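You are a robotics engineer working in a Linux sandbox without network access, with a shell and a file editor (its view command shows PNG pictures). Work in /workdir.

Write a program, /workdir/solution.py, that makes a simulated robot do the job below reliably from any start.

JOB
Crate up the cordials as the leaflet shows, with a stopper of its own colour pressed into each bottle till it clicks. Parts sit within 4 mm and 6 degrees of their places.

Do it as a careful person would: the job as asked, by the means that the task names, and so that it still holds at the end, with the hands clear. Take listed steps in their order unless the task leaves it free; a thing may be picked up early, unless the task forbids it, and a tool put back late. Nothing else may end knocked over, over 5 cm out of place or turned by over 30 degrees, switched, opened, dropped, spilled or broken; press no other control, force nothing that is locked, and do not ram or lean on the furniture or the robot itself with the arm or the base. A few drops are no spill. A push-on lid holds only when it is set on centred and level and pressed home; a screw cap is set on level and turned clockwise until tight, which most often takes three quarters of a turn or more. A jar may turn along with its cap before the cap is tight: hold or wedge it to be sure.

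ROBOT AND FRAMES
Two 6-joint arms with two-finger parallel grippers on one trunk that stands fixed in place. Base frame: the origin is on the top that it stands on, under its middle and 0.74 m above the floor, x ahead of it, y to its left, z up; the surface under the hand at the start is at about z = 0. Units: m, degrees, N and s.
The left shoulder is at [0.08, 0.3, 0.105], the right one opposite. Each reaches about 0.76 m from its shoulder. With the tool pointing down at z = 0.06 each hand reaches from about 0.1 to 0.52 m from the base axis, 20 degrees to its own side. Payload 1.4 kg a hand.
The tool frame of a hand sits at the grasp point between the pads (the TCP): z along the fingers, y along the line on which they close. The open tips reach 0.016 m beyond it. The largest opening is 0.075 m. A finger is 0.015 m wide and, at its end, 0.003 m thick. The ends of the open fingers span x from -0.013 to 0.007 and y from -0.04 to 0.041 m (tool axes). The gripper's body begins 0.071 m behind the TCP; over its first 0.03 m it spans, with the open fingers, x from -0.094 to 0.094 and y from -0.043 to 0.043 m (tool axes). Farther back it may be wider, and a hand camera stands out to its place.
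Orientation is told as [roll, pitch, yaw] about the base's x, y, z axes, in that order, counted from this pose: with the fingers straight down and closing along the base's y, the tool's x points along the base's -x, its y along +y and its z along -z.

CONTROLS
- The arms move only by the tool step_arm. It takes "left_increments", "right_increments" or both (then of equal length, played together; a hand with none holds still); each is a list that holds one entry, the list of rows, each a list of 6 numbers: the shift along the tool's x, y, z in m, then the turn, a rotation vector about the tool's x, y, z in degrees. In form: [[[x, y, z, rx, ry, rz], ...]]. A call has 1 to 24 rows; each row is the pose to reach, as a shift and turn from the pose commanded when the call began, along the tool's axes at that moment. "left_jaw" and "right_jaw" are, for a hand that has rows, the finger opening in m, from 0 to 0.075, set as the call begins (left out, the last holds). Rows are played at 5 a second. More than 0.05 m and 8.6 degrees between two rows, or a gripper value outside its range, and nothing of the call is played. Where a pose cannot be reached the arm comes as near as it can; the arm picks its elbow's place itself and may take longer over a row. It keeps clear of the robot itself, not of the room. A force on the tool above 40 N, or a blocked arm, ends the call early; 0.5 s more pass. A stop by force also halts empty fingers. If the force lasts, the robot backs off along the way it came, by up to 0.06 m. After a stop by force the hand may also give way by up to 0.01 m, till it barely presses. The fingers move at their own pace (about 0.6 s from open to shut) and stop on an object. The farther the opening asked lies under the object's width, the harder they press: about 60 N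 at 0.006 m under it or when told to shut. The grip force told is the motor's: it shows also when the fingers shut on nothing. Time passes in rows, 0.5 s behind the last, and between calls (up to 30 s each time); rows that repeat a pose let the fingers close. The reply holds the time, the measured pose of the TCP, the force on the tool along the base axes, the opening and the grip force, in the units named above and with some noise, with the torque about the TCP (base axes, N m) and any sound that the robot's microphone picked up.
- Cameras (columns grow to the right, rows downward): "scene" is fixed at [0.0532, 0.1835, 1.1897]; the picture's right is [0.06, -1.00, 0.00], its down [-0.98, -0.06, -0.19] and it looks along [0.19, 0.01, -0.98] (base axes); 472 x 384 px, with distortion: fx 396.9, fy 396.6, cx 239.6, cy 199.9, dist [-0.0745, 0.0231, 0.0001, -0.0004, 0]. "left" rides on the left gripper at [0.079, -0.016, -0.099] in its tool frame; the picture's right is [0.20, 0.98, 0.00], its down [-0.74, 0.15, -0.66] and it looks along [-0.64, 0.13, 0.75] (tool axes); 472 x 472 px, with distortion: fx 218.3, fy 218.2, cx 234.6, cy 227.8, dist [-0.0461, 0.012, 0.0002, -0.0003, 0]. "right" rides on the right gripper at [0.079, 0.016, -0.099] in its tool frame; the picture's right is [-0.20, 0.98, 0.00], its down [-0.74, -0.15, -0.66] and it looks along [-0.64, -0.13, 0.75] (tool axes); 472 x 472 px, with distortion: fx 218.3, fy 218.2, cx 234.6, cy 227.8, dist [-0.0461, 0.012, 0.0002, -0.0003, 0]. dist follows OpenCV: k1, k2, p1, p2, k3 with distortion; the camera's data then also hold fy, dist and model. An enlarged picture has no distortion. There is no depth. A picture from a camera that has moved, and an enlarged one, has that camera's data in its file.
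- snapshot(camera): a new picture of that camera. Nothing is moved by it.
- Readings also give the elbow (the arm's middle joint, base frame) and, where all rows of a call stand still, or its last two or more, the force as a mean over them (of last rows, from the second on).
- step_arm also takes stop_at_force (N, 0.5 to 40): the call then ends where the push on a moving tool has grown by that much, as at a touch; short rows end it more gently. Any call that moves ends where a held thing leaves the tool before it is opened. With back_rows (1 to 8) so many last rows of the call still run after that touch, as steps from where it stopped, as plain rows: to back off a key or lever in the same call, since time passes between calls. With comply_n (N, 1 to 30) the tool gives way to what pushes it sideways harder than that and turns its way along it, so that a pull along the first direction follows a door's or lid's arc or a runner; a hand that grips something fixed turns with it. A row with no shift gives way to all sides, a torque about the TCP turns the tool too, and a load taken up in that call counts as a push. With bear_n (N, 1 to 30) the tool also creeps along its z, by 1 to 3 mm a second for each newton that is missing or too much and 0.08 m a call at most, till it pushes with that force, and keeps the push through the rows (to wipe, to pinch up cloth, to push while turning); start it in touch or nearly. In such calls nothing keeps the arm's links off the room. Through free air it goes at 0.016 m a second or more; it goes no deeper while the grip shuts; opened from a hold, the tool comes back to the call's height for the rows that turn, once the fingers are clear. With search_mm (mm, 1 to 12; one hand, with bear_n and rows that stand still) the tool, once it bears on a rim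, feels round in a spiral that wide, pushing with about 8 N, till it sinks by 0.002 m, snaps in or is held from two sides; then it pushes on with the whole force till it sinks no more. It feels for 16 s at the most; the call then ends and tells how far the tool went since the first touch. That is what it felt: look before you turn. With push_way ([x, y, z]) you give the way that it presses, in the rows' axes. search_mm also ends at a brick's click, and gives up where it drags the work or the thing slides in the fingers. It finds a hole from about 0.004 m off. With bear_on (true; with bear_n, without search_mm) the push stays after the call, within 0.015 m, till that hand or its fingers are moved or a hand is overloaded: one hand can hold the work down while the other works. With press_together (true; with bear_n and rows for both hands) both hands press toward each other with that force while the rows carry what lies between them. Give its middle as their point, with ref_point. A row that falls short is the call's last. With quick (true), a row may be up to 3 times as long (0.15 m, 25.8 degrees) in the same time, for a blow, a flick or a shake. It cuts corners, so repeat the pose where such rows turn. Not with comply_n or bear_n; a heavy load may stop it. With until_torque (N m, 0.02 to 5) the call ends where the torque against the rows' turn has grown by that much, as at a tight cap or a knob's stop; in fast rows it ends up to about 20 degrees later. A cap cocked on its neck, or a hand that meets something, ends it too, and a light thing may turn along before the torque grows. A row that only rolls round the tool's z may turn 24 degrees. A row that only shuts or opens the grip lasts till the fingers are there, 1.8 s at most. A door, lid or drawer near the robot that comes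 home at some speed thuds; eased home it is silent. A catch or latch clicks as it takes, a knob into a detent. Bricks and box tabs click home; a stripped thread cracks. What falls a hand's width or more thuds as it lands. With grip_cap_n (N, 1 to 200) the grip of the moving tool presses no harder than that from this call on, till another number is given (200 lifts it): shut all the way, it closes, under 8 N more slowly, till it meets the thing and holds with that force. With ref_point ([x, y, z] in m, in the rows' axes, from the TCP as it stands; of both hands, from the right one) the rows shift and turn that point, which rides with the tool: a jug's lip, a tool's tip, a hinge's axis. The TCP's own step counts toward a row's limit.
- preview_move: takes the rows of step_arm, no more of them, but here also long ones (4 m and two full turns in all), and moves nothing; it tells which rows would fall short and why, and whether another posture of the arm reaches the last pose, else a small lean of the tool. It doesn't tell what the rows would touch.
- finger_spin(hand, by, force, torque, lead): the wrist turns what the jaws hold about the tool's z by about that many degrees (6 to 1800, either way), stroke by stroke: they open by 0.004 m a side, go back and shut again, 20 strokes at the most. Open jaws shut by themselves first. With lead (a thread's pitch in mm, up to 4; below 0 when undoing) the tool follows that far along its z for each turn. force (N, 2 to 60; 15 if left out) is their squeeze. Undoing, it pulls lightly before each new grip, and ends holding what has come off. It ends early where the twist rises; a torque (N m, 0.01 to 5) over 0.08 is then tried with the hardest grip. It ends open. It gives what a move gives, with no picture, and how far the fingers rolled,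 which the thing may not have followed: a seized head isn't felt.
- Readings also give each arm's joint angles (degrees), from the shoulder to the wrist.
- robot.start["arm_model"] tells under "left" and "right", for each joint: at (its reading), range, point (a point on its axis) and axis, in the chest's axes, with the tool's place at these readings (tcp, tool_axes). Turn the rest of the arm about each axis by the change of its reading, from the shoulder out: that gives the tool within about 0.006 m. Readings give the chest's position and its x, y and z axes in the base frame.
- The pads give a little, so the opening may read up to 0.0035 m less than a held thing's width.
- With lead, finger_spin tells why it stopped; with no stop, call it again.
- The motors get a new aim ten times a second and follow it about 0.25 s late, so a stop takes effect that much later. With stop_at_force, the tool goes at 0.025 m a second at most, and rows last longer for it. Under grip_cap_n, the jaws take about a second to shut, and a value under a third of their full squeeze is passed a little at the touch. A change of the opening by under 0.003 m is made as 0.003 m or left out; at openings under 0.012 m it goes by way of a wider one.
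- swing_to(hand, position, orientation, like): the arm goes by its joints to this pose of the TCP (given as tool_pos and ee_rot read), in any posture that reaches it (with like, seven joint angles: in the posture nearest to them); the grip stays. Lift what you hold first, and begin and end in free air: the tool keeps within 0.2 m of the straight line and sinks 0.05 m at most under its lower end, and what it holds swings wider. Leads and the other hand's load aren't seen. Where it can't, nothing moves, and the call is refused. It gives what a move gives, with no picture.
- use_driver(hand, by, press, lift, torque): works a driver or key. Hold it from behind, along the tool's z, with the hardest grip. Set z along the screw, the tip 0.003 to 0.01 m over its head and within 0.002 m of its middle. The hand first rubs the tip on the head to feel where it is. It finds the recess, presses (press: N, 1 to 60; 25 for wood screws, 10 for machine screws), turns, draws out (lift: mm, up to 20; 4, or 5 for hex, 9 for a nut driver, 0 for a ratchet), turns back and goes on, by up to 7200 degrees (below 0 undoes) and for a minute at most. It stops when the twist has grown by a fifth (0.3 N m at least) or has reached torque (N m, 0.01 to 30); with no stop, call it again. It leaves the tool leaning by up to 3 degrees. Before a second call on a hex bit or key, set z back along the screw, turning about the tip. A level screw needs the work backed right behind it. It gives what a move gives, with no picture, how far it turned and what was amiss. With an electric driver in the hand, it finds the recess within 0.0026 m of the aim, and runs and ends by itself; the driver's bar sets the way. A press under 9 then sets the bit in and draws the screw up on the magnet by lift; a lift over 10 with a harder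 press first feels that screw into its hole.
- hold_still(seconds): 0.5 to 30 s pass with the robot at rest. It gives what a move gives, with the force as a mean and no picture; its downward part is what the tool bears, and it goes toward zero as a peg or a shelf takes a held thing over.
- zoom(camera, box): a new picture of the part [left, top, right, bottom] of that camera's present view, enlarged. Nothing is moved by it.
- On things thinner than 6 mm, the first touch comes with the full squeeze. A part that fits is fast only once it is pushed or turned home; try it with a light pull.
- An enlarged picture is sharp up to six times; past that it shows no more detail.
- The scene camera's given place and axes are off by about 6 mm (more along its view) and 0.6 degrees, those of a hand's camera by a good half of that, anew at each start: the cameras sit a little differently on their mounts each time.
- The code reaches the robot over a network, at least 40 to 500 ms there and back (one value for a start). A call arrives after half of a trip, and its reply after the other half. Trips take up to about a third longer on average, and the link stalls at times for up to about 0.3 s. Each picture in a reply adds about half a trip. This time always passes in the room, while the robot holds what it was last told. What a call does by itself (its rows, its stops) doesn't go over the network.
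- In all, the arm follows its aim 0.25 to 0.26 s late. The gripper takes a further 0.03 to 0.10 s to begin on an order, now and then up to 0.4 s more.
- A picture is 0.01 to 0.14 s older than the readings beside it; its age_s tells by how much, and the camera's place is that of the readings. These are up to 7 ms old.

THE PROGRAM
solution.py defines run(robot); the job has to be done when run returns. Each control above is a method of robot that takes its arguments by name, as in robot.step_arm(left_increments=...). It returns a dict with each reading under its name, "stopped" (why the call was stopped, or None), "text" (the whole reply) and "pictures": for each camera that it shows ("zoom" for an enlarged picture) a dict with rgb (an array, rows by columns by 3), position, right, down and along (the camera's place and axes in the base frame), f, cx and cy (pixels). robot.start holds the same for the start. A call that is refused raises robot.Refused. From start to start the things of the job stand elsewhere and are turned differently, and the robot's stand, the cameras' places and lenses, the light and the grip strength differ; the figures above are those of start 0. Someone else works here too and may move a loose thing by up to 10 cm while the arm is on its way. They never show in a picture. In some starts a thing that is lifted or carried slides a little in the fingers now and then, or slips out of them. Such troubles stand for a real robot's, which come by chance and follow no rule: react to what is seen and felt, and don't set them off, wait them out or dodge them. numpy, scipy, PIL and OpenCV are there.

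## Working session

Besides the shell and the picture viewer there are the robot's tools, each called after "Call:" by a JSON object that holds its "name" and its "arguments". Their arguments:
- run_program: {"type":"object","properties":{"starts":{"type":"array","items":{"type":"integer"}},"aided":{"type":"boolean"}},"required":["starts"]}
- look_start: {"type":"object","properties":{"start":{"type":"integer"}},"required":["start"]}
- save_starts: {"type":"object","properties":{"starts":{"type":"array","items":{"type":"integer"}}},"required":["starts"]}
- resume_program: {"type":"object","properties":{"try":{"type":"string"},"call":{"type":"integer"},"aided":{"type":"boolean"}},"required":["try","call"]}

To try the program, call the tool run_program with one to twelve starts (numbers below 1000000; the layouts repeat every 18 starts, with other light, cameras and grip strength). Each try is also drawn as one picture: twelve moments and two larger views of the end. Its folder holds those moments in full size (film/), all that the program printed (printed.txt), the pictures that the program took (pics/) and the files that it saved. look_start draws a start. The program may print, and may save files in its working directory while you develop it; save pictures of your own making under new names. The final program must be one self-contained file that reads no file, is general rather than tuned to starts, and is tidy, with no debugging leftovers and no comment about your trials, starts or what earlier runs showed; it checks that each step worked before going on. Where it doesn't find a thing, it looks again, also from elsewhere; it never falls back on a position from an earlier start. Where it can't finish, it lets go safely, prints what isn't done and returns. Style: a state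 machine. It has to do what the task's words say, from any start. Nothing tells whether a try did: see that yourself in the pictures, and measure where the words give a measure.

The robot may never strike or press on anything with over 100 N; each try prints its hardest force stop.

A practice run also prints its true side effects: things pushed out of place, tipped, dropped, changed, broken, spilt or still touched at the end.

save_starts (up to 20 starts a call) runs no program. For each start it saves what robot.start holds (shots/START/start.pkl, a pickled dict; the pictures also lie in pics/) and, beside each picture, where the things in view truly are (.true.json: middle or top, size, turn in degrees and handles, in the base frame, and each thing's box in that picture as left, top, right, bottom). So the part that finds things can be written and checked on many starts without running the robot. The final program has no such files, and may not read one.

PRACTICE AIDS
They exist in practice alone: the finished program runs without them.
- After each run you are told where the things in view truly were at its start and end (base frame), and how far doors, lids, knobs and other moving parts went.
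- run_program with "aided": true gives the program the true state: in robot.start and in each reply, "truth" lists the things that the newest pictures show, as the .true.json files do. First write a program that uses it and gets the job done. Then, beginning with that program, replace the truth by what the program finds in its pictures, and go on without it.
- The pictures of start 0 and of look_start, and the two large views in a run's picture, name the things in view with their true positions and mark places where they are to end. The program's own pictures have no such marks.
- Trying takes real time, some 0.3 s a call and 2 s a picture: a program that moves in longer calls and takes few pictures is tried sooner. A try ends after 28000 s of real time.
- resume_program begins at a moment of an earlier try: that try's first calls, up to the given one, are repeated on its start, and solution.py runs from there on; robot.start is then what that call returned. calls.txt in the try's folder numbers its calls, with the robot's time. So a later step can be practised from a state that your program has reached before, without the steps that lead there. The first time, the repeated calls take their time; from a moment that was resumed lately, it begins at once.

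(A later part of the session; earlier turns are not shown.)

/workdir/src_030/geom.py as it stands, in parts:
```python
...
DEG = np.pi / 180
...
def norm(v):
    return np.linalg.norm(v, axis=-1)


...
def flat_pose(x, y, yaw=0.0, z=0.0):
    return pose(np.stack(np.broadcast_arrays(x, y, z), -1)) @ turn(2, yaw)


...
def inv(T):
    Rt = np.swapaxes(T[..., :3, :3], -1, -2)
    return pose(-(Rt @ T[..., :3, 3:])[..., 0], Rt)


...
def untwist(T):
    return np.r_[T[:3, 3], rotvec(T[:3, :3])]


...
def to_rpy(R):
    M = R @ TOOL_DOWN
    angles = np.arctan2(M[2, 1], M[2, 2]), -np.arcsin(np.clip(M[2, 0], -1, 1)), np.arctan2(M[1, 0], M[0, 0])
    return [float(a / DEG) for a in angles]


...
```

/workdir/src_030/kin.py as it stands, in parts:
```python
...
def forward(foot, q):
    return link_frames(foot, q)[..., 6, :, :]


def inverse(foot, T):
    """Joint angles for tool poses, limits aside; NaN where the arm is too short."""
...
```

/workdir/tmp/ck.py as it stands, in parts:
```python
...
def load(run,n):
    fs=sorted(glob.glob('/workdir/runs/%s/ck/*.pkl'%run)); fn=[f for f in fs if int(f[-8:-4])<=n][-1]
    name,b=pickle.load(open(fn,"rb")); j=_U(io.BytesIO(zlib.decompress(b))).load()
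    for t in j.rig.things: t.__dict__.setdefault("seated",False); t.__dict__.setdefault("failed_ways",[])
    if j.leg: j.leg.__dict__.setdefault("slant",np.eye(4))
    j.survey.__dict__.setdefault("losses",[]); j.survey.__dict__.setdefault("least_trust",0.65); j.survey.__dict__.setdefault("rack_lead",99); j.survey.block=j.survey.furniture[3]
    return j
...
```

```bash
cd /workdir && cat tmp/t86.py; cat tmp/ck.py; ls runs/*/rec.pkl | wc -l; ls runs | cut -c1-3 | sort | uniq -c | tail -14 | tr '\n' ' '
```

```text
import pickle,numpy as np
np.set_printoptions(precision=1,suppress=True,linewidth=190)
rows,bl=pickle.load(open('tmp/t85.pkl','rb'))
rows=[r for r in rows if not np.isnan(r[2]).any()]
for r in sorted(rows,key=lambda r:-r[2][3])[:30]: print('%.1f mm %.1f deg'%r[:2],*r[2:],'pitch %.0f'%r[6][1:4].sum())
print(np.histogram([r[2][3] for r in rows],np.arange(2,7,.25)))
print(np.histogram([r[1] for r in rows if r[2][3]>0],np.arange(5,11,.25)))
import sys,os,io,zlib,glob; sys.path.insert(0,'/workdir')
from dev import *
import job as J
from job import *
np.set_printoptions(precision=3,suppress=True,linewidth=190)
class _U(pickle.Unpickler):
    def persistent_load(s,n): return getattr(J,n)
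def load(run,n):
    fs=sorted(glob.glob('/workdir/runs/%s/ck/*.pkl'%run)); fn=[f for f in fs if int(f[-8:-4])<=n][-1]
    name,b=pickle.load(open(fn,"rb")); j=_U(io.BytesIO(zlib.decompress(b))).load()
    for t in j.rig.things: t.__dict__.setdefault("seated",False); t.__dict__.setdefault("failed_ways",[])
    if j.leg: j.leg.__dict__.setdefault("slant",np.eye(4))
    j.survey.__dict__.setdefault("losses",[]); j.survey.__dict__.setdefault("least_trust",0.65); j.survey.__dict__.setdefault("rack_lead",99); j.survey.block=j.survey.furniture[3]
    return j
class Stop(Exception): pass
DOUBT=Stopper.size_doubt
def replay_to(run,ck_run,n,call,base=0):
    """Replays from a checkpoint till the look that ends at this call. Returns the job, and the views of that look."""
    j=load(ck_run,n); R=Replay(run); R.k=n-base; j.rig.robot=R; f=Lookout.close_views; out=[]
    def g(s,*a):
        v=f(s,*a)
        if R.k+base>=call: out.append(v); raise Stop
        return v
    Lookout.close_views=g
    name=pickle.load(open('/workdir/runs/%s/ck/%04d.pkl'%(ck_run,n),'rb'))[0]; state=getattr(j,name)
    try:
        while True: state=state()
    except Stop: pass
    finally: Lookout.close_views=f
    return j,out[0]
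119
     11 019       1 020      12 021      12 022       1 023       1 024      12 025       1 026       1 027       1 028      12 029      12 032       1 033       1 034 
```

```bash
cd /workdir && cat src/belief.py | sed -n 95,228p; cat src/space.py
```

```text
    def frame(self):
        return self.place.mounted(*self.bearer.frame()) if self.bearer else self.place.mounted()

    @property
    def pose(self):
        return self.bearer.pose @ self.place.value if self.bearer else self.place.value

    @property
    def middle(self):
        return apply(self.pose, UP * self.shape.height / 2)

    def gap(self, balls):
        return (self.shape.distance(apply(inv(self.pose), balls[:, :3])) - balls[:, 3]).min()

    def put(self, T, sigmas, bearer=None, about=None):
        """Takes a new pose; the sigmas are counted in the frame `about`, else level, where the thing rests."""
        about = pose(apply(T, UP * self.shape.height / 2 * (T[2, 2] < 0.9))) if about is None else about
        self.place.reset(inv(bearer.pose) @ T if bearer else T, sigmas, inv(T) @ about)
        self.bearer, self.found = bearer, True

    def seat(self, height):
        """From now on the thing is taken to stand upright at this height on what bears it."""
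        x, y, _ = apply(self.place.value, UP * self.shape.height / 2)
        self.put(self.bearer.pose @ flat_pose(x, y, yaw_of(self.place.value), height), 0, self.bearer)
        self.seated = True
        self.loosen(0.7)

    def loosen(self, scale):
        """Allows for a shift that was not seen: a slide in the fingers, play in its place, a push over the table."""
        frame = self.pose
        if self.held:
            frame, sigmas = self.bearer.pose, spread([0.004, 0.0003, 0.004], np.radians([0.7, 6, 0.7]))
        elif self.seated:
            sigmas = spread([0.0015, 0.0015, 0], np.radians([0, 0, 1]))
        elif self.bearer:
            sigmas = spread([0.0015, 0.0015, 0.003], np.radians([2, 2, 1]))
        elif frame[2, 2] > 0.9:
            sigmas = spread([0.008, 0.008, 0], np.radians([0, 0, 4]))
        else:
            frame, sigmas = pose(self.middle), spread([0.008, 0.008, 0.0005], np.radians([3, 3, 15]))
        self.place.loosen(sigmas * scale, inv(self.pose) @ frame)


class Arm:
    """Where an arm truly is, given what its motors read.

    The errors are the place of its foot, the zeros of its joints, their flex under load and their play, a small
    wobble that changes with the posture, and the mount of its camera. Straight ahead of the foot they about cancel
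    for the place of the fingertips.
    """
    FLEX = np.radians([0, 0.03, 0.19, 0.25, 0.9, 0])
    PLAY = np.radians([0.13, 0.02, 0.01, 0.02, 0.05, 0.08])
    WOBBLE = spread(0.0004, 0.08 * DEG)
    TRUE_PLACES = ((0.25, 0, 0.05), (0.4, 0, 0.05), (0.3, 0, 0.25))
    known = True

    def __init__(self, belief, hand, start):
        self.hand, self.nominal_foot = hand, flat_pose(0.06, 0.3 * SIDE[hand])
        tool = pose(start[hand + "_tool_pos"], from_rpy(start[hand + "_ee_rot"]))
        self.nominal_mount = inv(tool) @ camera_pose(start["pictures"][hand])
        self.foot = Estimate(belief, self.nominal_foot, np.array([0.025, 0.004, 0.003, 0.005, 0.018, 0.002]))
        self.zero = Estimate(belief, np.zeros(6), np.radians([1.5, 1, 1.2, 3.5, 2.5, 2.5]))
        self.flex = Estimate(belief, self.FLEX, self.FLEX * 0.5)
        self.play = Estimate(belief, self.PLAY, self.PLAY * 0.4)
        self.wobble = Estimate(belief, np.eye(4), self.WOBBLE)
        self.mount = Estimate(belief, self.nominal_mount, spread(0.0035, 0.35 * DEG))
        self.jaw, self.load, self.push, self.trail = start[hand + "_grip_width"], None, 0.0, np.zeros(6)
        for place in self.TRUE_PLACES:
            read = self.nominal_foot @ tool_pose(place, 0, 0)
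            self.reading = inverse(self.nominal_foot, read)
            T, jacobian = self.frame()
            belief.observe(adjoint(pose(-T[:3, 3]))[:3] @ jacobian, (read - T)[:3, 3], 0.003)
        self.reading = inverse(self.nominal_foot, tool)

    def take_reading(self, q):
        change = q - self.reading
        self.trail = np.clip(self.trail + change / self.PLAY, -1, 1)
        kept = np.exp(-np.abs(change).max() / 0.3)
        self.wobble.value = twist(untwist(self.wobble.value) * kept)
        self.wobble.fade(kept)
        self.wobble.loosen(self.WOBBLE * np.sqrt(1 - kept ** 2))
        self.reading = q

    def load_torques(self, frames):
        """Torques from the weight of what is held, and from pushing it straight down on to something."""
        if self.load is None:
            return np.zeros(6)
        middle = apply(frames[6] @ self.load.place.value, UP * self.load.shape.height * 0.4)
        pads = apply(frames[6], (PAD_MIDDLE, 0, 0.009 * (self.load.kind == "stopper")))
        weight = joint_torques(frames, middle, -9.81 * self.load.shape.mass * UP)
        return weight + joint_torques(frames, pads, self.push * UP)

    def torques(self, q):
        frames = link_frames(self.nominal_foot, q + self.zero.value)
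        return weight_torques(frames) + self.load_torques(frames)

    def bent(self, q):
        """The true joint angles at a reading."""
        return q + self.zero.value + self.flex.value * self.torques(q) - self.play.value * self.trail

    def unbent(self, joints):
        """The reading at which the true joint angles are these."""
        q = joints - self.zero.value
        return q + joints - self.bent(q)

    @property
    def joints(self):
        return self.bent(self.reading)

    @property
    def pose(self):
        return forward(self.foot.value, self.joints) @ self.wobble.value

    def frame(self):
        foot, jacobian = self.foot.mounted()
        frames = link_frames(foot, self.joints)
        twists = joint_twists(frames)
        jacobian[:, self.zero.rows] = twists
        jacobian[:, self.flex.rows] = twists * self.torques(self.reading)
        jacobian[:, self.play.rows] = -twists * self.trail
        return self.wobble.mounted(frames[6], jacobian)

    def balls(self):
        frames = link_frames(self.foot.value, self.joints)
        frames[6] = frames[6] @ self.wobble.value
        return arm_balls(frames, hand_balls(self.hand, self.jaw))

    def camera(self):
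        return self.mount.mounted(*self.frame())


def camera_pose(picture):
    return pose(picture["position"], orthonormal(np.array([picture[k] for k in ("right", "down", "along")]).T))
from vision import *

# ---------------------------------------------------------------- free space and routes

LEVERS = np.array([0.55, 0.55, 0.45, 0.27, 0.22, 0.16])
LINK_COUNT = sum(len(balls) for balls in LINK_BALLS)
FIXED_COUNT = len(LINK_BALLS[0]) + 1
BASE_COUNT = len(LINK_BALLS[0]) + len(LINK_BALLS[1])


def travel(change):
    """Roughly how far the hand goes for a change of the joint angles."""
    return norm(change * LEVERS)


def ball_gaps(a, b):
    """Least gap of each of the balls a to any of the balls b."""
    squares = (a[..., :3] ** 2).sum(-1)[..., None] + (b[..., :3] ** 2).sum(-1)[..., None, :]
    squares = squares - 2 * a[..., :3] @ np.swapaxes(b[..., :3], -1, -2)
    return (np.sqrt(np.maximum(squares, 0)) - b[..., None, :, 3]).min(-1) - a[..., 3]


class Space:
    """Where one arm can go among the things and the rest of the robot. Postures are true joint angles."""
    NEAR, LINK_SLACK, ROBOT_SLACK, WRIST_AHEAD = 0.03, 0.005, 0.01, 0.06
    LOW_MARGINS = np.radians([1.5, 1.5, 12, 1.5, 1.5, 1.5])  # a nearly straight elbow can't be steered

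    def __init__(self, arm, things, robot_balls, walls, floor=0.0):
        self.foot, self.robot_balls, self.walls, self.floor = arm.foot.value, robot_balls, walls, floor
        error = np.abs(arm.joints - arm.reading)  # the limits hold both for the readings and for the true angles
        self.low, self.high = LOWEST + error + self.LOW_MARGINS, HIGHEST - error - 1.5 * DEG
        self.obstacles = [(t.shape, t.pose) for t in things]

    def solve(self, T):
        q = inverse(self.foot, T)
        return np.where(((q >= self.low) & (q <= self.high)).all(-1)[..., None], q, np.nan)

    def slack(self, q):
        """Angle left to the nearest joint limit."""
        return np.minimum(q - self.low, self.high - q).min(-1)

    def clearance(self, Q, on_tool):
        """Least distance to anything for each posture, up to NEAR."""
        if len(Q) > 400:
            return np.concatenate([self.clearance(Q[k:k + 400], on_tool) for k in range(0, len(Q), 400)])
        frames = link_frames(self.foot, Q)
        balls = arm_balls(frames, on_tool)
        balls[:, :LINK_COUNT, 3] += self.LINK_SLACK
        wrist_ahead = ((frames[:, 4, :3, 3] - frames[:, 0, :3, 3]) * frames[:, 0, :3, 0]).sum(1)
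        least = np.minimum(wrist_ahead - self.WRIST_AHEAD, self.NEAR)
        moving = balls[:, BASE_COUNT:]
        least = np.minimum(least, (moving[..., 2] - moving[..., 3]).min(1) - self.floor)
        for *normal, distance in self.walls:
            least = np.minimum(least, distance - (moving @ [*normal, 1]).max(1))
        bulky = balls[:, np.r_[np.ones(LINK_COUNT, bool), (on_tool[:, 3] > 0.008) | (np.arange(len(on_tool)) % 4 == 0)]]
        to_robot = ball_gaps(bulky[:, LINK_COUNT:], balls[:, :BASE_COUNT]).min(1)
        balls, bulky = balls[:, FIXED_COUNT:], bulky[:, FIXED_COUNT:]
        lowest, highest = bulky[..., :3].min((0, 1)) - 0.16, bulky[..., :3].max((0, 1)) + 0.16
        near = ((self.robot_balls[:, :3] > lowest) & (self.robot_balls[:, :3] < highest)).all(1)
        if near.any():
            to_robot = np.minimum(to_robot, ball_gaps(bulky, self.robot_balls[near]).min(1) - self.ROBOT_SLACK)
        least = np.minimum(least, np.maximum(to_robot, to_robot / 4 + 0.003))  # the slack may be used up at need
        owner, flat = np.repeat(np.arange(len(Q)), balls.shape[1]), balls.reshape(-1, 4)
        low = flat[:, 2] - flat[:, 3] < Leaflet.height + self.NEAR
        owner, (x, y, z, radius) = owner[low], flat[low].T.copy()
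        for shape, T in self.obstacles:
            mx, my, mz = apply(T, UP * shape.height / 2)
            squares = (x - mx) ** 2 + (y - my) ** 2 + (z - mz) ** 2
            near = np.flatnonzero(squares < (radius + shape.radius + self.NEAR) ** 2)
            if len(near):
                local = apply(inv(T), np.c_[x[near], y[near], z[near]])
                np.minimum.at(least, owner[near], shape.distance(local) - radius[near])
        return least


class Router:
    """Finds a route between two postures (RRT-connect). It may be as tight near its ends as the ends are."""

    def __init__(self, space, on_tool, rng, upright, margin):
        self.space, self.on_tool, self.rng, self.upright, self.margin = space, on_tool, rng, upright, margin

    def free(self, Q):
        tool = forward(self.space.foot, Q)
        needed = np.full(len(Q), self.margin)
        for place, room in self.ends:
            needed = np.minimum(needed, room - 0.001 + 0.2 * np.maximum(norm(tool[:, :3, 3] - place) - 0.005, 0))
        free = self.space.clearance(Q, self.on_tool) >= needed
        return free if self.upright is None else free & (tool[:, 2, :3] @ self.upright > np.cos(20 * DEG))

    def advance(self, a, b):
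        """The farthest free posture on the line from a to b, and whether that is b."""
        Q = np.linspace(a, b, int(travel(b - a) / 0.012) + 2)[1:]
        free = self.free(Q)
        if free.all():
            return b, True
        return (Q[free.argmin() - 2] if free.argmin() > 1 else None), False

    def waypoints(self, start, goal):
        """Free postures at random, with the tool turned much as it is at either end."""
        n, ends = 500, forward(self.space.foot, np.array([start, goal]))
        T = ends[self.rng.integers(2, size=n)]
        places = ends[0, :3, 3] + self.rng.random((n, 1)) * (ends[1, :3, 3] - ends[0, :3, 3])
        places = np.where(self.rng.random((n, 1)) < 0.5, places, T[:, :3, 3])
        places += self.rng.normal(size=(n, 3)) * self.rng.uniform(0.01, 0.14, (n, 1)) + UP * 0.04
        T = pose(places) @ turn(2, self.rng.normal(size=n) * 0.5) @ pose(R=T[:, :3, :3])
        Q = self.space.solve(T @ turn(1, self.rng.normal(size=n) * (0.35 if self.upright is None else 0.12)))
        Q = Q[~np.isnan(Q[:, 0])]
        return Q[self.free(Q)] if len(Q) else Q

    def route(self, start, goal, effort):
        ends = np.array([start, goal])
        self.ends = list(zip(forward(self.space.foot, ends)[:, :3, 3], self.space.clearance(ends, self.on_tool)))
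        if self.advance(start, goal)[1]:
            return ends
        trees, pool = ([[start]], [[goal]]), []
        for attempt in range(effort):
            pool = pool or list(self.waypoints(start, goal)[:60]) or [(start + goal) / 2]
            near = self.grow(trees[attempt % 2], pool.pop())
            far = self.grow(trees[1 - attempt % 2], near[-1]) if near else None
            if far and np.array_equal(far[-1], near[-1]):
                path = near + far[-2::-1]
                return self.shorten(path[::-1] if attempt % 2 else path)
        return None

    def grow(self, tree, target):
        """A tree is a list of branches, each from the root on. Returns the new branch toward the target."""
        branch = tree[travel(np.array([b[-1] for b in tree]) - target).argmin()]
        reached = self.advance(branch[-1], target)[0]
        if reached is None:
            return None
        tree.append(branch + [reached])
        return tree[-1]

    def shorten(self, path):
        for _ in range(25):
            if len(path) < 3:
                break
            i, j = np.sort(self.rng.choice(len(path) - 1, 2, replace=False))
            a, b = (path[k] + max(0, min(1, self.rng.uniform(-0.3, 1.3))) * (path[k + 1] - path[k]) for k in (i, j))
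            if self.advance(a, b)[1]:
                path = path[:i + 1] + [a, b] + path[j + 1:]
                path = [q for k, q in enumerate(path) if k == 0 or travel(q - path[k - 1]) > 1e-9]
```

```bash
cd /workdir && cat tmp/t85.py; cat > tmp/t88.py <<'EOF'
import pickle,numpy as np
np.set_printoptions(precision=1,suppress=True,linewidth=190)
rows,bl=pickle.load(open('tmp/t85.pkl','rb'))
rows=[r for r in rows if not np.isnan(r[2]).any()]
print(len(rows))
for r in sorted(rows,key=lambda r:-r[1])[:40]: print('%.1f mm %.1f deg'%r[:2],*r[2:6])
print(np.histogram([r[1] for r in rows if r[2][3]>0],np.arange(5,11,.25)))
EOF
./py tmp/t88.py
```

```text
import sys; sys.path.insert(0,'/workdir/tmp')
from ck import *
np.set_printoptions(precision=1,suppress=True,linewidth=190)
rows=[];bl=[]
for d in sorted(glob.glob('runs/0[23]*_start*/rec.pkl')):
    if int(d[5:8])<19: continue
    try: log=pickle.load(open(d,'rb'))
    except Exception: continue
    if log[0][2]['time_s']>1: continue
    def T(r,hand): return pose(r[hand+'_tool_pos'],from_rpy(r[hand+'_ee_rot']))
    cmd={h:T(log[0][2],h) for h in HANDS}; last={}
    for n,(name,kw,r) in enumerate(log):
        if n==0 or isinstance(r,str): continue
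        if name=='swing_to': cmd[kw['hand']]=pose(kw['position'],from_rpy(kw['orientation'])); hand=kw['hand']
        elif name=='step_arm':
            hand='left' if 'left_increments' in kw else 'right'; row=kw[hand+'_increments'][0][-1]
            cmd[hand]=cmd[hand]@twist(np.r_[row[:3],np.array(row[3:])*DEG])
        else: continue
        foot=flat_pose(0.06,0.3*SIDE[hand])
        e=untwist(inv(cmd[hand])@T(r,hand)); qa=inverse(foot,cmd[hand]); dq=(inverse(foot,T(r,hand))-qa)/DEG
        rec=(norm(e[:3])*1e3,norm(e[3:])/DEG,dq,d[5:-8],n,name,qa/DEG,r[hand+'_grasp_force'],len(kw.get(hand+'_increments',[[]])[0]))
        if r['stopped']:
            if 'blocked' in r['stopped']: bl.append((rec,last.get(hand),r['stopped'][:24]))
            cmd[hand]=T(r,hand)
        else: rows.append(rec); last[hand]=rec
pickle.dump((rows,bl),open('tmp/t85.pkl','wb'))
print(len(rows))
for key in (0,1):
    for r in sorted(rows,key=lambda r:-r[key])[:12]: print('%.1f mm %.1f deg'%r[:2],*r[2:])
    print()
for r,l,s in bl: print(s,r[3:6],'rows',r[8],r[6],'| now %.1f mm %.1f deg'%r[:2],r[2],'| before %.1f mm %.1f deg'%l[:2],l[2])
30886
263.3 mm 22.1 deg [-28.7  20.8   8.2  -5.9  22.3  31.9] 029_start103 221 step_arm
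82.7 mm 14.6 deg [-0.2 -4.6 -3.6 -6.4 -0.8  0.2] 029_start102 370 step_arm
83.8 mm 14.6 deg [-0.1 -4.2 -4.1 -6.2 -0.4  0.2] 029_start102 499 step_arm
82.0 mm 14.3 deg [-0.1 -4.5 -3.9 -5.9 -0.1  0.7] 029_start102 307 step_arm
82.7 mm 14.3 deg [-0.4 -4.3 -4.1 -5.8  0.1  0.5] 029_start102 436 step_arm
79.2 mm 14.0 deg [ 0.  -4.4 -3.5 -6.  -0.1  0.8] 029_start102 300 step_arm
80.8 mm 14.0 deg [-0.1 -4.1 -4.1 -5.7 -0.6  0.3] 029_start102 429 step_arm
78.4 mm 13.9 deg [-0.1 -4.5 -3.5 -5.8 -0.7  0.4] 029_start102 234 step_arm
78.5 mm 13.7 deg [ 0.2 -4.2 -3.7 -5.7 -0.1  0.4] 029_start102 362 step_arm
75.0 mm 12.9 deg [ 0.2 -3.9 -3.9 -5.  -0.2  0.6] 029_start102 227 step_arm
67.8 mm 11.8 deg [-0.3 -3.8 -2.9 -5.  -0.5  0.2] 029_start102 486 step_arm
68.9 mm 11.7 deg [ 0.  -3.8 -3.3 -4.5 -0.9  0.3] 029_start102 354 step_arm
68.5 mm 11.4 deg [-0.1 -4.  -3.4 -4.  -0.3  0.1] 029_start102 219 step_arm
68.1 mm 11.3 deg [-0.1 -3.3 -3.9 -4.1 -0.2  0.2] 029_start102 421 step_arm
66.0 mm 11.3 deg [ 0.1 -3.5 -3.3 -4.4 -0.7  0.2] 029_start102 292 step_arm
61.7 mm 10.7 deg [ 0.1 -3.4 -2.8 -4.4 -0.3  0.5] 029_start102 193 step_arm
51.6 mm 10.7 deg [-0.2 -1.1 -1.  -8.5  0.8  1.1] 029_start104 703 step_arm
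50.6 mm 10.4 deg [-0.2 -0.6 -1.3 -8.5  0.3  0.2] 032_start104 654 step_arm
50.8 mm 10.2 deg [ 0.1 -1.4 -1.8 -7.1 -0.8 -0.1] 022_start79 644 step_arm
49.1 mm 10.1 deg [-0.1 -1.1 -1.  -7.9  0.2  0.5] 025_start86 673 step_arm
57.9 mm 9.8 deg [-0.  -3.3 -2.5 -4.  -0.5  0.1] 029_start102 480 step_arm
55.7 mm 9.7 deg [ 0.1 -2.7 -1.1 -6.  -1.8 -0.3] 021_start66 978 step_arm
47.9 mm 9.6 deg [ 0.  -1.  -1.2 -7.5 -0.1 -0.2] 021_start68 662 step_arm
57.3 mm 9.5 deg [-0.3 -3.3 -2.6 -3.6 -0.   0.2] 029_start102 346 step_arm
58.3 mm 9.5 deg [-0.2 -3.  -3.2 -3.3  0.2 -0. ] 029_start102 414 step_arm
60.8 mm 9.5 deg [-0.  -3.6 -3.4 -2.4 -0.6  0.1] 029_start102 212 step_arm
48.6 mm 9.4 deg [-0.1 -2.2 -1.9 -5.2 -0.5 -0.3] 032_start98 536 step_arm
55.9 mm 9.3 deg [ 0.1 -2.7 -1.5 -4.9 -2.   0. ] 032_start102 731 step_arm
46.1 mm 9.2 deg [-0.  -2.1 -1.4 -5.7 -0.8  0.1] 032_start98 537 step_arm
55.9 mm 9.2 deg [ 0.1 -2.9 -3.  -3.3 -0.7 -0.1] 029_start102 284 step_arm
63.0 mm 9.2 deg [-0.   2.8  1.7  4.7  0.2  0.1] 029_start107 416 step_arm
69.4 mm 9.2 deg [-0.2  3.   1.9  4.3 -0.1  0.1] 022_start80 421 step_arm
68.2 mm 9.1 deg [ 0.2  2.9  1.9  4.3 -0.3 -0.2] 025_start93 477 step_arm
47.2 mm 9.0 deg [-0.3 -2.9  0.1 -6.2  0.3 -0.1] 022_start73 672 step_arm
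70.3 mm 9.0 deg [-0.1  2.5  3.   3.5  0.2 -0.2] 032_start98 412 step_arm
48.0 mm 9.0 deg [ 0.2  1.6  1.6  5.8 -0.1 -0.2] 032_start100 383 step_arm
59.5 mm 9.0 deg [ 0.1 -3.8 -3.  -2.2  0.6 -0.2] 029_start102 182 step_arm
45.1 mm 8.9 deg [-0.2 -2.2 -1.4 -5.2 -1.1 -0.4] 022_start80 598 step_arm
69.5 mm 8.9 deg [ 0.1  2.8  2.3  3.8 -0.   0.2] 025_start93 312 step_arm
44.9 mm 8.9 deg [-0.1 -1.9 -1.6 -5.3 -0.8 -0.1] 032_start98 538 step_arm
(array([639, 476, 353, 316, 256, 197, 194, 216, 116,  79,  80,  46,  28,   5,  17,  10,   5,   0,   0,   0,   0,   0,   0]), array([ 5. ,  5.2,  5.5,  5.8,  6. ,  6.2,  6.5,  6.8,  7. ,  7.2,  7.5,  7.8,  8. ,  8.2,  8.5,  8.8,  9. ,  9.2,  9.5,  9.8, 10. , 10.2, 10.5, 10.8]))
```

```bash
cd /workdir && cat > tmp/t89.py <<'EOF'
import sys; sys.path.insert(0,'/workdir/tmp')
from ck import *
np.set_printoptions(precision=2,suppress=True,linewidth=190)
E=pickle.load(open('runs/034_start100/exp.pkl','rb'))
foot=flat_pose(0.06,0.3); Q=lambda T: inverse(foot,T)/DEG
R=[]
for k,e in enumerate(E):
    c0,c1,m0,m1=[Q(T) for T in (e['c0'],e['Ts'][-1],e['m0'],e['m1'])]
    R.append((bool(e['stop']),c1-c0,m0-c0,m1-c1,m0-c1,m1-m0,k, bool(E[k-1]['stop'])))
U=[r for r in R if not r[0]]; B=[r for r in R if r[0]]
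for j in (1,2,3): print(j,np.percentile([r[3][j] for r in U],[0,1,5,25,50,75,95,99,100]))
print('blocked: dcmd | err0 | err if not moved | final err')
for r in B: print(r[6],int(r[7]),r[1][1:4],r[2][1:4],r[4][1:4],r[3][1:4])
print('unblocked with dcmd4<0 or so')
for r in sorted(U,key=lambda r:-r[3][3])[:30]: print(r[6],int(r[7]),r[1][1:4],r[2][1:4],r[4][1:4],r[3][1:4])
EOF
./py tmp/t89.py
```

```text
1 [0.18 0.28 0.43 0.72 1.25 1.93 2.24 2.33 2.4 ]
2 [-0.23  0.03  0.17  0.6   1.39  2.05  2.56  2.78  3.05]
3 [2.67 2.92 3.11 3.66 4.37 5.11 5.61 5.88 6.25]
blocked: dcmd | err0 | err if not moved | final err
6 0 [ -0.13   6.57 -11.11] [1.33 1.63 3.89] [ 1.46 -4.94 15.  ] [1.93 1.   9.93]
9 0 [ -0.13   6.57 -11.11] [1.58 1.62 4.06] [ 1.72 -4.95 15.17] [2.04 0.98 9.91]
12 0 [ -0.13   6.57 -11.11] [1.48 2.26 3.53] [ 1.62 -4.31 14.64] [ 2.05  0.78 10.09]
15 0 [ -0.13   6.57 -11.11] [1.62 1.79 3.42] [ 1.76 -4.78 14.53] [ 2.17  0.74 10.15]
18 0 [ -0.13   6.57 -11.11] [1.56 1.9  3.97] [ 1.69 -4.67 15.08] [2.11 1.09 9.9 ]
34 0 [-0.31  6.24 -5.93] [1.51 0.6  4.53] [ 1.82 -5.64 10.46] [2.16 1.33 9.26]
36 0 [-0.1   1.02 -0.92] [1.81 1.57 3.91] [1.91 0.55 4.83] [2.37 1.   8.7 ]
40 0 [ 0.02 -0.14 -0.08] [1.36 0.6  5.45] [1.35 0.74 5.53] [1.75 1.17 9.54]
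63 0 [ -1.47   8.65 -14.37] [0.72 1.67 4.37] [ 2.19 -6.99 18.74] [ 2.48  0.86 10.41]
75 0 [ 0.51  2.48 -4.46] [2.25 0.28 5.19] [ 1.74 -2.2   9.64] [2.19 0.95 9.33]
82 0 [-1.02  5.37 -8.39] [2.19 0.58 5.06] [ 3.22 -4.79 13.45] [ 2.44  0.88 10.  ]
92 0 [-0.03  0.54 -1.2 ] [2.3  0.26 5.34] [ 2.33 -0.28  6.54] [2.67 0.74 9.52]
95 0 [ 0.08 -1.86  3.91] [2.14 0.44 5.3 ] [2.05 2.3  1.39] [2.39 2.35 7.62]
101 0 [ 0.21  3.71 -6.84] [2.02 0.46 5.49] [ 1.81 -3.25 12.33] [ 2.14  1.06 10.16]
109 0 [-3.11 -0.16  3.11] [0.67 2.07 3.5 ] [3.78 2.23 0.38] [2.2 2.2 7.4]
137 0 [-1.63 -0.31 -1.49] [0.48 1.29 4.86] [2.11 1.6  6.34] [2.52 1.74 8.9 ]
138 1 [0. 0. 0.] [2.5  1.5  5.18] [2.5  1.5  5.18] [2.81 1.83 8.79]
139 1 [ 0.46 -0.18 -0.27] [2.63 1.64 5.19] [2.17 1.82 5.47] [2.17 2.14 8.79]
162 0 [-1.06  5.39 -8.67] [2.36 1.53 5.07] [ 3.43 -3.86 13.74] [2.68 0.63 9.87]
163 1 [ -1.33   6.25 -10.36] [1.59 1.83 4.15] [ 2.92 -4.42 14.51] [2.75 0.91 9.9 ]
179 0 [-0.03 -0.43  0.41] [2.2  0.42 5.33] [2.22 0.85 4.92] [2.53 1.32 8.55]
206 0 [ 0.04  0.04 -0.16] [1.91 0.77 5.36] [1.87 0.74 5.52] [2.29 1.22 9.67]
213 0 [-0.1  -0.07 -0.35] [2.1  0.46 4.96] [2.2  0.53 5.31] [2.68 0.81 9.18]
219 0 [-0.04 -2.32  2.02] [2.37 0.23 5.19] [2.41 2.55 3.17] [2.43 2.38 7.94]
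226 0 [-1.7   3.57 -5.46] [2.2  0.23 5.69] [ 3.9  -3.34 11.15] [2.77 0.89 9.65]
228 0 [  0.24   5.77 -11.23] [1.06 1.69 4.37] [ 0.82 -4.08 15.6 ] [ 1.36  1.06 10.1 ]
250 0 [-1.09 -2.47  3.56] [1.78 0.14 6.25] [2.87 2.61 2.69] [2.38 2.13 8.47]
267 0 [-0.68  7.87 -8.67] [0.67 2.16 3.67] [ 1.35 -5.71 12.35] [1.76 1.17 9.62]
285 0 [-0.19 -0.51  0.7 ] [2.08 0.48 5.08] [2.28 0.99 4.38] [2.56 1.42 7.96]
298 0 [ 0.08 -0.24  0.48] [1.57 1.36 4.55] [1.5  1.61 4.07] [1.9  1.95 7.8 ]
300 0 [ 0.25 -1.42  1.97] [2.13 0.31 5.4 ] [1.88 1.73 3.43] [2.23 2.18 7.19]
335 0 [-1.47  5.06 -3.26] [ 0.98 -0.23  5.78] [ 2.45 -5.29  9.04] [2.79 1.07 9.35]
337 0 [ 0.4   1.53 -1.94] [1.54 2.36 4.09] [1.14 0.83 6.03] [1.62 1.19 9.29]
343 0 [-0.14 -1.28  0.86] [1.07 1.99 4.12] [1.21 3.27 3.25] [1.6  1.94 8.52]
351 0 [-0.61  3.74 -6.37] [0.71 1.98 3.74] [ 1.32 -1.76 10.11] [1.78 1.19 9.59]
352 1 [ -1.35   7.2  -11.66] [1.3  2.05 4.29] [ 2.65 -5.16 15.95] [ 2.52  1.05 10.28]
360 0 [ 0.02 -0.16 -0.15] [2.13 0.43 5.51] [2.11 0.59 5.67] [2.45 1.04 9.45]
unblocked with dcmd4<0 or so
249 0 [ 0.45  2.98 -3.76] [2.22 0.68 5.38] [ 1.77 -2.3   9.13] [1.78 0.14 6.25]
38 0 [ 0.58  2.9  -4.1 ] [2.03 0.25 5.39] [ 1.45 -2.65  9.48] [1.37 0.07 6.16]
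16 1 [-0.42  7.26 -6.85] [2.04 1.91 4.03] [ 2.46 -5.35 10.87] [2.03 0.06 5.98]
315 0 [-2.33  8.87 -7.06] [0.78 1.99 3.99] [ 3.12 -6.89 11.05] [1.97 0.19 5.89]
357 0 [-0.41  1.71 -1.84] [2.  1.  4.7] [ 2.4  -0.71  6.55] [2.02 0.28 5.85]
269 0 [-0.11  0.81 -1.31] [2.26 0.37 5.49] [ 2.38 -0.44  6.8 ] [2.26 0.13 5.8 ]
334 0 [  1.1    5.18 -11.2 ] [2.18 0.6  4.76] [ 1.08 -4.58 15.96] [ 0.98 -0.23  5.78]
7 1 [-0.42  7.26 -6.85] [1.82 2.05 3.73] [ 2.23 -5.22 10.57] [1.89 0.33 5.72]
348 0 [-1.44  3.23 -4.19] [2.11 0.92 4.52] [ 3.55 -2.31  8.71] [2.11 0.4  5.71]
292 0 [-6.45  4.03 -3.87] [0.68 0.88 4.16] [ 7.12 -3.15  8.03] [ 2.19 -0.07  5.7 ]
294 0 [-1.18  3.59 -2.42] [1.03 1.43 4.4 ] [ 2.21 -2.16  6.82] [2.17 0.07 5.69]
225 0 [-1.02  7.07 -9.92] [1.23 1.46 3.94] [ 2.25 -5.61 13.86] [2.2  0.23 5.69]
365 0 [ 0.17  0.6  -0.77] [0.61 1.28 5.  ] [0.44 0.67 5.77] [0.69 0.59 5.69]
73 0 [ 0.21  4.21 -5.72] [2.1  0.79 4.86] [ 1.9  -3.42 10.58] [1.75 0.08 5.64]
311 0 [-1.6   3.37 -4.01] [0.91 1.85 4.65] [ 2.51 -1.51  8.66] [2.27 0.27 5.64]
19 1 [-0.42  7.26 -6.85] [2.04 1.83 3.94] [ 2.46 -5.43 10.79] [1.92 0.59 5.64]
247 0 [-3.51  8.59 -6.02] [0.76 1.96 3.95] [ 4.27 -6.64  9.97] [2.08 0.35 5.62]
87 0 [-1.17  3.51 -6.11] [1.81 0.63 4.56] [ 2.98 -2.89 10.68] [2.33 0.3  5.61]
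252 0 [ 0.17  3.77 -3.89] [0.58 1.59 3.62] [ 0.41 -2.18  7.51] [0.66 0.29 5.6 ]
327 0 [-0.28  1.28 -1.23] [0.83 1.05 4.56] [ 1.11 -0.24  5.79] [1.05 0.03 5.59]
3 0 [ -0.13   6.57 -11.11] [1.37 1.73 3.81] [ 1.5  -4.84 14.92] [1.41 0.6  5.59]
153 0 [ -3.12  18.07 -18.57] [2.4  0.04 4.  ] [  5.52 -18.03  22.58] [2.05 0.48 5.57]
1 0 [-0.42  7.26 -6.85] [1.4  3.05 3.02] [ 1.82 -4.22  9.87] [1.62 0.62 5.55]
358 0 [-0.15  1.31 -1.18] [2.02 0.28 5.85] [ 2.18 -1.02  7.03] [2.06 0.51 5.53]
286 1 [-0.66  3.18 -3.89] [1.06 1.87 5.41] [ 1.72 -1.31  9.3 ] [1.64 0.12 5.52]
359 0 [-1.27  2.43 -1.  ] [2.06 0.51 5.53] [ 3.33 -1.92  6.53] [2.13 0.43 5.51]
231 0 [-0.76  2.41 -3.4 ] [0.61 2.28 3.19] [ 1.37 -0.14  6.58] [1.34 0.22 5.5 ]
118 0 [ 0.1   3.28 -4.1 ] [1.14 1.84 3.91] [ 1.04 -1.44  8.01] [1.   0.12 5.5 ]
268 1 [-0.94  2.81 -2.29] [1.72 1.04 5.16] [ 2.66 -1.76  7.45] [2.26 0.37 5.49]
100 0 [-0.86  3.22 -5.61] [1.38 2.4  3.83] [ 2.24 -0.82  9.44] [2.02 0.46 5.49]
```

```bash
cd /workdir && cat > tmp/t90.py <<'EOF'
import sys; sys.path.insert(0,'/workdir/tmp')
from ck import *
np.set_printoptions(precision=1,suppress=True,linewidth=190)
E=pickle.load(open('runs/034_start100/exp.pkl','rb'))
foot=flat_pose(0.06,0.3); Q=lambda T: inverse(foot,T)/DEG
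P=np.array([[bool(e['stop']),to_rpy(e['Ts'][-1][:3,:3])[1],*Q(e['Ts'][-1]),e['Ts'][-1][2,3]*1000] for e in E])
for c,name in zip(range(1,9),'pitch q1 q2 q3 q4 q5 q6 z'.split()):
    ed=np.percentile(P[:,c],np.linspace(0,100,9)); k=np.clip(np.searchsorted(ed,P[:,c])-1,0,7)
    print(name,ed,[int(P[k==i,0].sum()) for i in range(8)])
rows,bl=pickle.load(open('tmp/t85.pkl','rb'))
for r,l,s in bl: print(s,r[3:6],'rows',r[8],r[6],'| before %.1f mm %.1f deg'%l[:2],l[2])
EOF
./py tmp/t90.py
```

```text
pitch [-84.8 -84.5 -84.2 -84.2 -84.2 -83.9 -83.2 -81.8 -78.4] [9, 4, 7, 1, 10, 3, 3, 0]
q1 [-78.6 -75.4 -74.8 -74.5 -74.5 -74.4 -73.9 -73.1 -70.2] [6, 6, 13, 0, 1, 7, 2, 2]
q2 [-5.4  0.5  1.8  2.2  2.3  2.7  3.4  5.4 10.2] [4, 12, 8, 6, 3, 2, 2, 0]
q3 [-23.4  -4.1   0.1   2.8   4.4   4.9   6.9  10.7  24.9] [2, 0, 2, 7, 0, 4, 10, 12]
q4 [-113.6  -99.3  -95.6  -94.2  -94.2  -92.4  -89.3  -85.4  -66.5] [19, 2, 10, 0, 2, 2, 2, 0]
q5 [-9.9 -7.  -6.1 -5.7 -5.5 -5.5 -5.3 -4.6 -1.7] [1, 3, 5, 6, 0, 4, 9, 9]
q6 [4.1 4.6 4.8 4.9 5.  5.  5.  5.1 5.6] [0, 1, 2, 7, 0, 3, 6, 18]
z [306.6 324.5 336.  342.4 345.7 346.5 353.7 363.7 401.6] [3, 4, 9, 9, 2, 6, 2, 2]
stopped in row 13 (left  ('021_start64', 488, 'step_arm') rows 13 [ -46.8   46.6  -36.7 -103.    12.3    7.9] | before 11.6 mm 1.0 deg [ 0.1 -0.6 -0.5  0.2  0.2 -0.3]
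stopped in row 24 (left  ('021_start64', 493, 'step_arm') rows 24 [ -28.4   15.5   -3.6 -106.2  -22.4   -0.6] | before 42.7 mm 6.5 deg [-0.1  0.7  2.4  3.4  0.1  0.1]
stopped in row 13 (left  ('021_start68', 567, 'step_arm') rows 24 [-35.9  20.6 -17.4 -36.5 -10.8 -17.5] | before 28.8 mm 5.8 deg [-0.  -1.5 -1.4 -2.8 -0.7  0.1]
stopped in row 14 (right ('022_start73', 722, 'step_arm') rows 24 [ 32.5  34.5 -28.4 -51.2   2.4   3.1] | before 46.6 mm 8.5 deg [-0.  -2.1 -1.5 -4.9  0.5  0.1]
stopped in row 12 (left  ('022_start73', 813, 'step_arm') rows 24 [-22.1  30.2 -28.6 -40.4  -2.6   1.9] | before 32.3 mm 6.6 deg [ 0.1 -1.7 -0.6 -4.2  0.4 -0.4]
stopped in row 12 (left  ('022_start82', 445, 'step_arm') rows 12 [ -46.5   46.8  -38.  -102.    12.4    7.6] | before 9.4 mm 0.4 deg [ 0.  -0.4 -1.   1.   0.1 -0. ]
stopped in row 12 (right ('025_start84', 818, 'step_arm') rows 24 [ -28.8   -9.3   34.8  -28.5   50.4 -106.3] | before 20.5 mm 5.0 deg [ 0.2 -1.2 -0.4 -1.5  4.5 -1.4]
stopped in row 15 (right ('025_start84', 909, 'step_arm') rows 24 [ -28.5   -8.7   32.9  -26.3   50.9 -105.3] | before 22.6 mm 6.0 deg [ 0.2 -1.1 -0.3 -1.2  5.5 -0.4]
stopped in row 12 (right ('025_start95', 368, 'step_arm') rows 12 [  34.4   42.3  -28.1 -107.7    4.2    0.9] | before 6.0 mm 0.6 deg [-0.1 -0.9  0.7 -0.3  0.4 -0. ]
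stopped in row 10 (right ('025_start95', 370, 'step_arm') rows 10 [ 34.2  42.6 -32.5 -98.9   4.5   0.8] | before 48.8 mm 7.5 deg [ 0.   1.7  1.1  4.7 -0.1  0.1]
stopped in row 13 (right ('025_start95', 692, 'step_arm') rows 24 [ 53.5  26.5 -26.8 -34.7   1.5   2.4] | before 30.8 mm 6.3 deg [ 0.  -1.9 -0.9 -3.5 -0.2  0.1]
stopped in row 14 (left  ('029_start104', 657, 'step_arm') rows 24 [-29.8  13.5  -9.1 -37.1  -8.3 -13.5] | before 26.7 mm 5.9 deg [-0.1 -1.7 -0.8 -3.4 -0.7 -0.1]
stopped in row 14 (left  ('032_start100', 369, 'step_arm') rows 14 [-69.   50.7 -44.8 -99.8  -1.3   5.6] | before 8.1 mm 0.7 deg [-0.  -1.   0.6 -0.3 -0.2  0. ]
stopped in row 12 (left  ('032_start100', 490, 'step_arm') rows 12 [ -74.8    5.    26.8 -124.6   -5.1    5. ] | before 2.3 mm 0.6 deg [-0.  -0.4  0.7 -0.8  0.2  0.2]
stopped in row 6 (left h ('032_start100', 507, 'step_arm') rows 6 [ -74.9    5.5   28.3 -125.9   -4.8    5.6] | before 49.0 mm 8.0 deg [-0.1  2.   1.6  4.4  0.3 -0. ]
stopped in row 6 (left h ('032_start100', 514, 'step_arm') rows 6 [ -75.     5.5   28.1 -125.8   -4.7    5.1] | before 51.3 mm 7.9 deg [-0.   2.   2.3  3.7  0.2 -0.1]
stopped in row 6 (left h ('032_start100', 521, 'step_arm') rows 6 [ -75.     5.5   28.1 -125.7   -5.2    5.5] | before 49.5 mm 7.9 deg [-0.1  2.   1.8  4.1  0.4 -0.1]
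stopped in row 6 (left h ('032_start100', 528, 'step_arm') rows 6 [ -75.     5.5   28.1 -125.7   -4.7    5.3] | before 50.0 mm 8.0 deg [-0.1  2.2  1.8  4.   0.4 -0.1]
stopped in row 6 (left h ('032_start100', 535, 'step_arm') rows 6 [ -75.     5.5   28.1 -125.7   -4.7    5.3] | before 50.4 mm 7.8 deg [ 0.   2.1  2.1  3.6  0.2 -0.1]
stopped in row 6 (left h ('032_start100', 542, 'step_arm') rows 6 [ -74.9    5.5   28.2 -125.8   -4.7    5.2] | before 50.1 mm 7.8 deg [-0.   2.3  1.8  3.7  0.3 -0.1]
stopped in row 14 (left  ('032_start155', 557, 'step_arm') rows 24 [-27.4  19.6 -15.9 -31.6   4.2   2.7] | before 27.6 mm 6.1 deg [ 0.  -1.6 -1.1 -3.4 -0.1 -0. ]
```

```bash
cd /workdir && cat > tmp/t91.py <<'EOF'
import sys; sys.path.insert(0,'/workdir/tmp')
from ck import *
from scipy.stats import rankdata
np.set_printoptions(precision=2,suppress=True,linewidth=190)
E=pickle.load(open('runs/034_start100/exp.pkl','rb'))
foot=flat_pose(0.06,0.3); Q=lambda T: inverse(foot,T)
F=[];Y=[]
for k,e in enumerate(E):
    c0,c1,m0,m1=e['c0'],e['Ts'][-1],e['m0'],e['m1']
    if e['stop']: m1=forward(foot,Q(m1)-np.radians([0,.4,.4,3.9,0,0]))
    f={}
    er=(np.array(to_rpy(c1[:3,:3]))-to_rpy(m1[:3,:3])+180)%360-180
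    f['rpy']=norm(er); f['roll']=abs(er[0]); f['pitch']=abs(er[1]); f['yaw']=abs(er[2])
    f['pos']=norm((c1-m1)[:3,3]); f['rot']=norm(untwist(inv(c1)@m1)[3:])
    dq=Q(m1)-Q(c1)
    for j in range(6): f['dq%d'%j]=dq[j]; f['dc%d'%j]=(Q(c1)-Q(c0))[j]; f['dm%d'%j]=(Q(m1)-Q(m0))[j]; f['q%d'%j]=Q(c1)[j]
    f['dqn']=norm(dq); f['grow']=f['pos']-norm((c0-m0)[:3,3]); f['growr']=f['rot']-norm(untwist(inv(c0)@m0)[3:])
    f['moved']=norm((m1-m0)[:3,3]); f['movedr']=norm(untwist(inv(m0)@m1)[3:]); f['dc']=norm((c1-c0)[:3,3]); f['rc']=norm(untwist(inv(c0)@c1)[3:])
    f['tot0']=norm((c1-m0)[:3,3]); f['totr0']=norm(untwist(inv(c1)@m0)[3:])
    f['ratio']=f['pos']/f['tot0']; f['ratior']=f['rot']/f['totr0']; f['n']=len(e['Ts'])
    f['z']=(c1-m1)[2,3]
    F.append(f);Y.append(bool(e['stop']))
Y=np.array(Y); keys=list(F[0]); X=np.array([[f[k] for k in keys] for f in F])
auc={k:(rankdata(X[:,i])[Y].mean()-(Y.sum()+1)/2)/(~Y).sum() for i,k in enumerate(keys)}
print(sorted(((round(max(a,1-a),3),k,a>.5) for k,a in auc.items()),reverse=True)[:14])
best=[]
for i in range(len(keys)):
  for j in range(i):
    for si in (1,-1):
      for sj in (1,-1):
        a,b=si*X[:,i],sj*X[:,j]
        for drop in (0,1,2):
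          ta,tb=np.sort(a[Y])[drop],np.sort(b[Y])[drop]
          p=(a>=ta)&(b>=tb); best.append(((p&~Y).sum()+3*(~p&Y).sum(),(p&~Y).sum(),(~p&Y).sum(),keys[i],si*ta,si,keys[j],sj*tb,sj))
for b in sorted(best)[:10]: print(b)
EOF
./py tmp/t91.py
```

```text
[(np.float64(0.972), 'dm5', np.True_), (np.float64(0.883), 'rot', np.True_), (np.float64(0.837), 'yaw', np.True_), (np.float64(0.837), 'rpy', np.True_), (np.float64(0.835), 'z', np.True_), (np.float64(0.835), 'roll', np.True_), (np.float64(0.834), 'pos', np.True_), (np.float64(0.819), 'q5', np.True_), (np.float64(0.817), 'dqn', np.True_), (np.float64(0.795), 'totr0', np.True_), (np.float64(0.788), 'q3', np.False_), (np.float64(0.788), 'dq3', np.True_), (np.float64(0.748), 'dq1', np.True_), (np.float64(0.744), 'dc5', np.True_)]
(np.int64(9), np.int64(9), np.int64(0), 'dc', np.float64(0.027147421910002682), -1, 'dm5', np.float64(0.0019286354085494978), 1)
(np.int64(11), np.int64(11), np.int64(0), 'dm5', np.float64(0.0019286354085494978), 1, 'dc1', np.float64(-0.05436109380982912), 1)
(np.int64(11), np.int64(11), np.int64(0), 'dm5', np.float64(0.0019286354085494978), 1, 'dc1', np.float64(0.008890822049735347), -1)
(np.int64(11), np.int64(11), np.int64(0), 'dm5', np.float64(0.0019286354085494978), 1, 'dm1', np.float64(-0.03459799382721851), 1)
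(np.int64(12), np.int64(12), np.int64(0), 'dm5', np.float64(0.0019286354085494978), 1, 'dm1', np.float64(0.0024885346940394237), -1)
(np.int64(12), np.int64(12), np.int64(0), 'dm5', np.float64(0.0019286354085494978), 1, 'dq1', np.float64(0.01680924504393544), 1)
(np.int64(12), np.int64(12), np.int64(0), 'dm5', np.float64(0.0019286354085494978), 1, 'pos', np.float64(0.03936743097932469), 1)
(np.int64(12), np.int64(12), np.int64(0), 'moved', np.float64(0.03757558757553864), -1, 'dm5', np.float64(0.0019286354085494978), 1)
(np.int64(12), np.int64(12), np.int64(0), 'ratio', np.float64(0.7912265873079054), 1, 'dm5', np.float64(0.0019286354085494978), 1)
(np.int64(12), np.int64(12), np.int64(0), 'tot0', np.float64(0.05870431632807396), -1, 'dm5', np.float64(0.0019286354085494978), 1)
```

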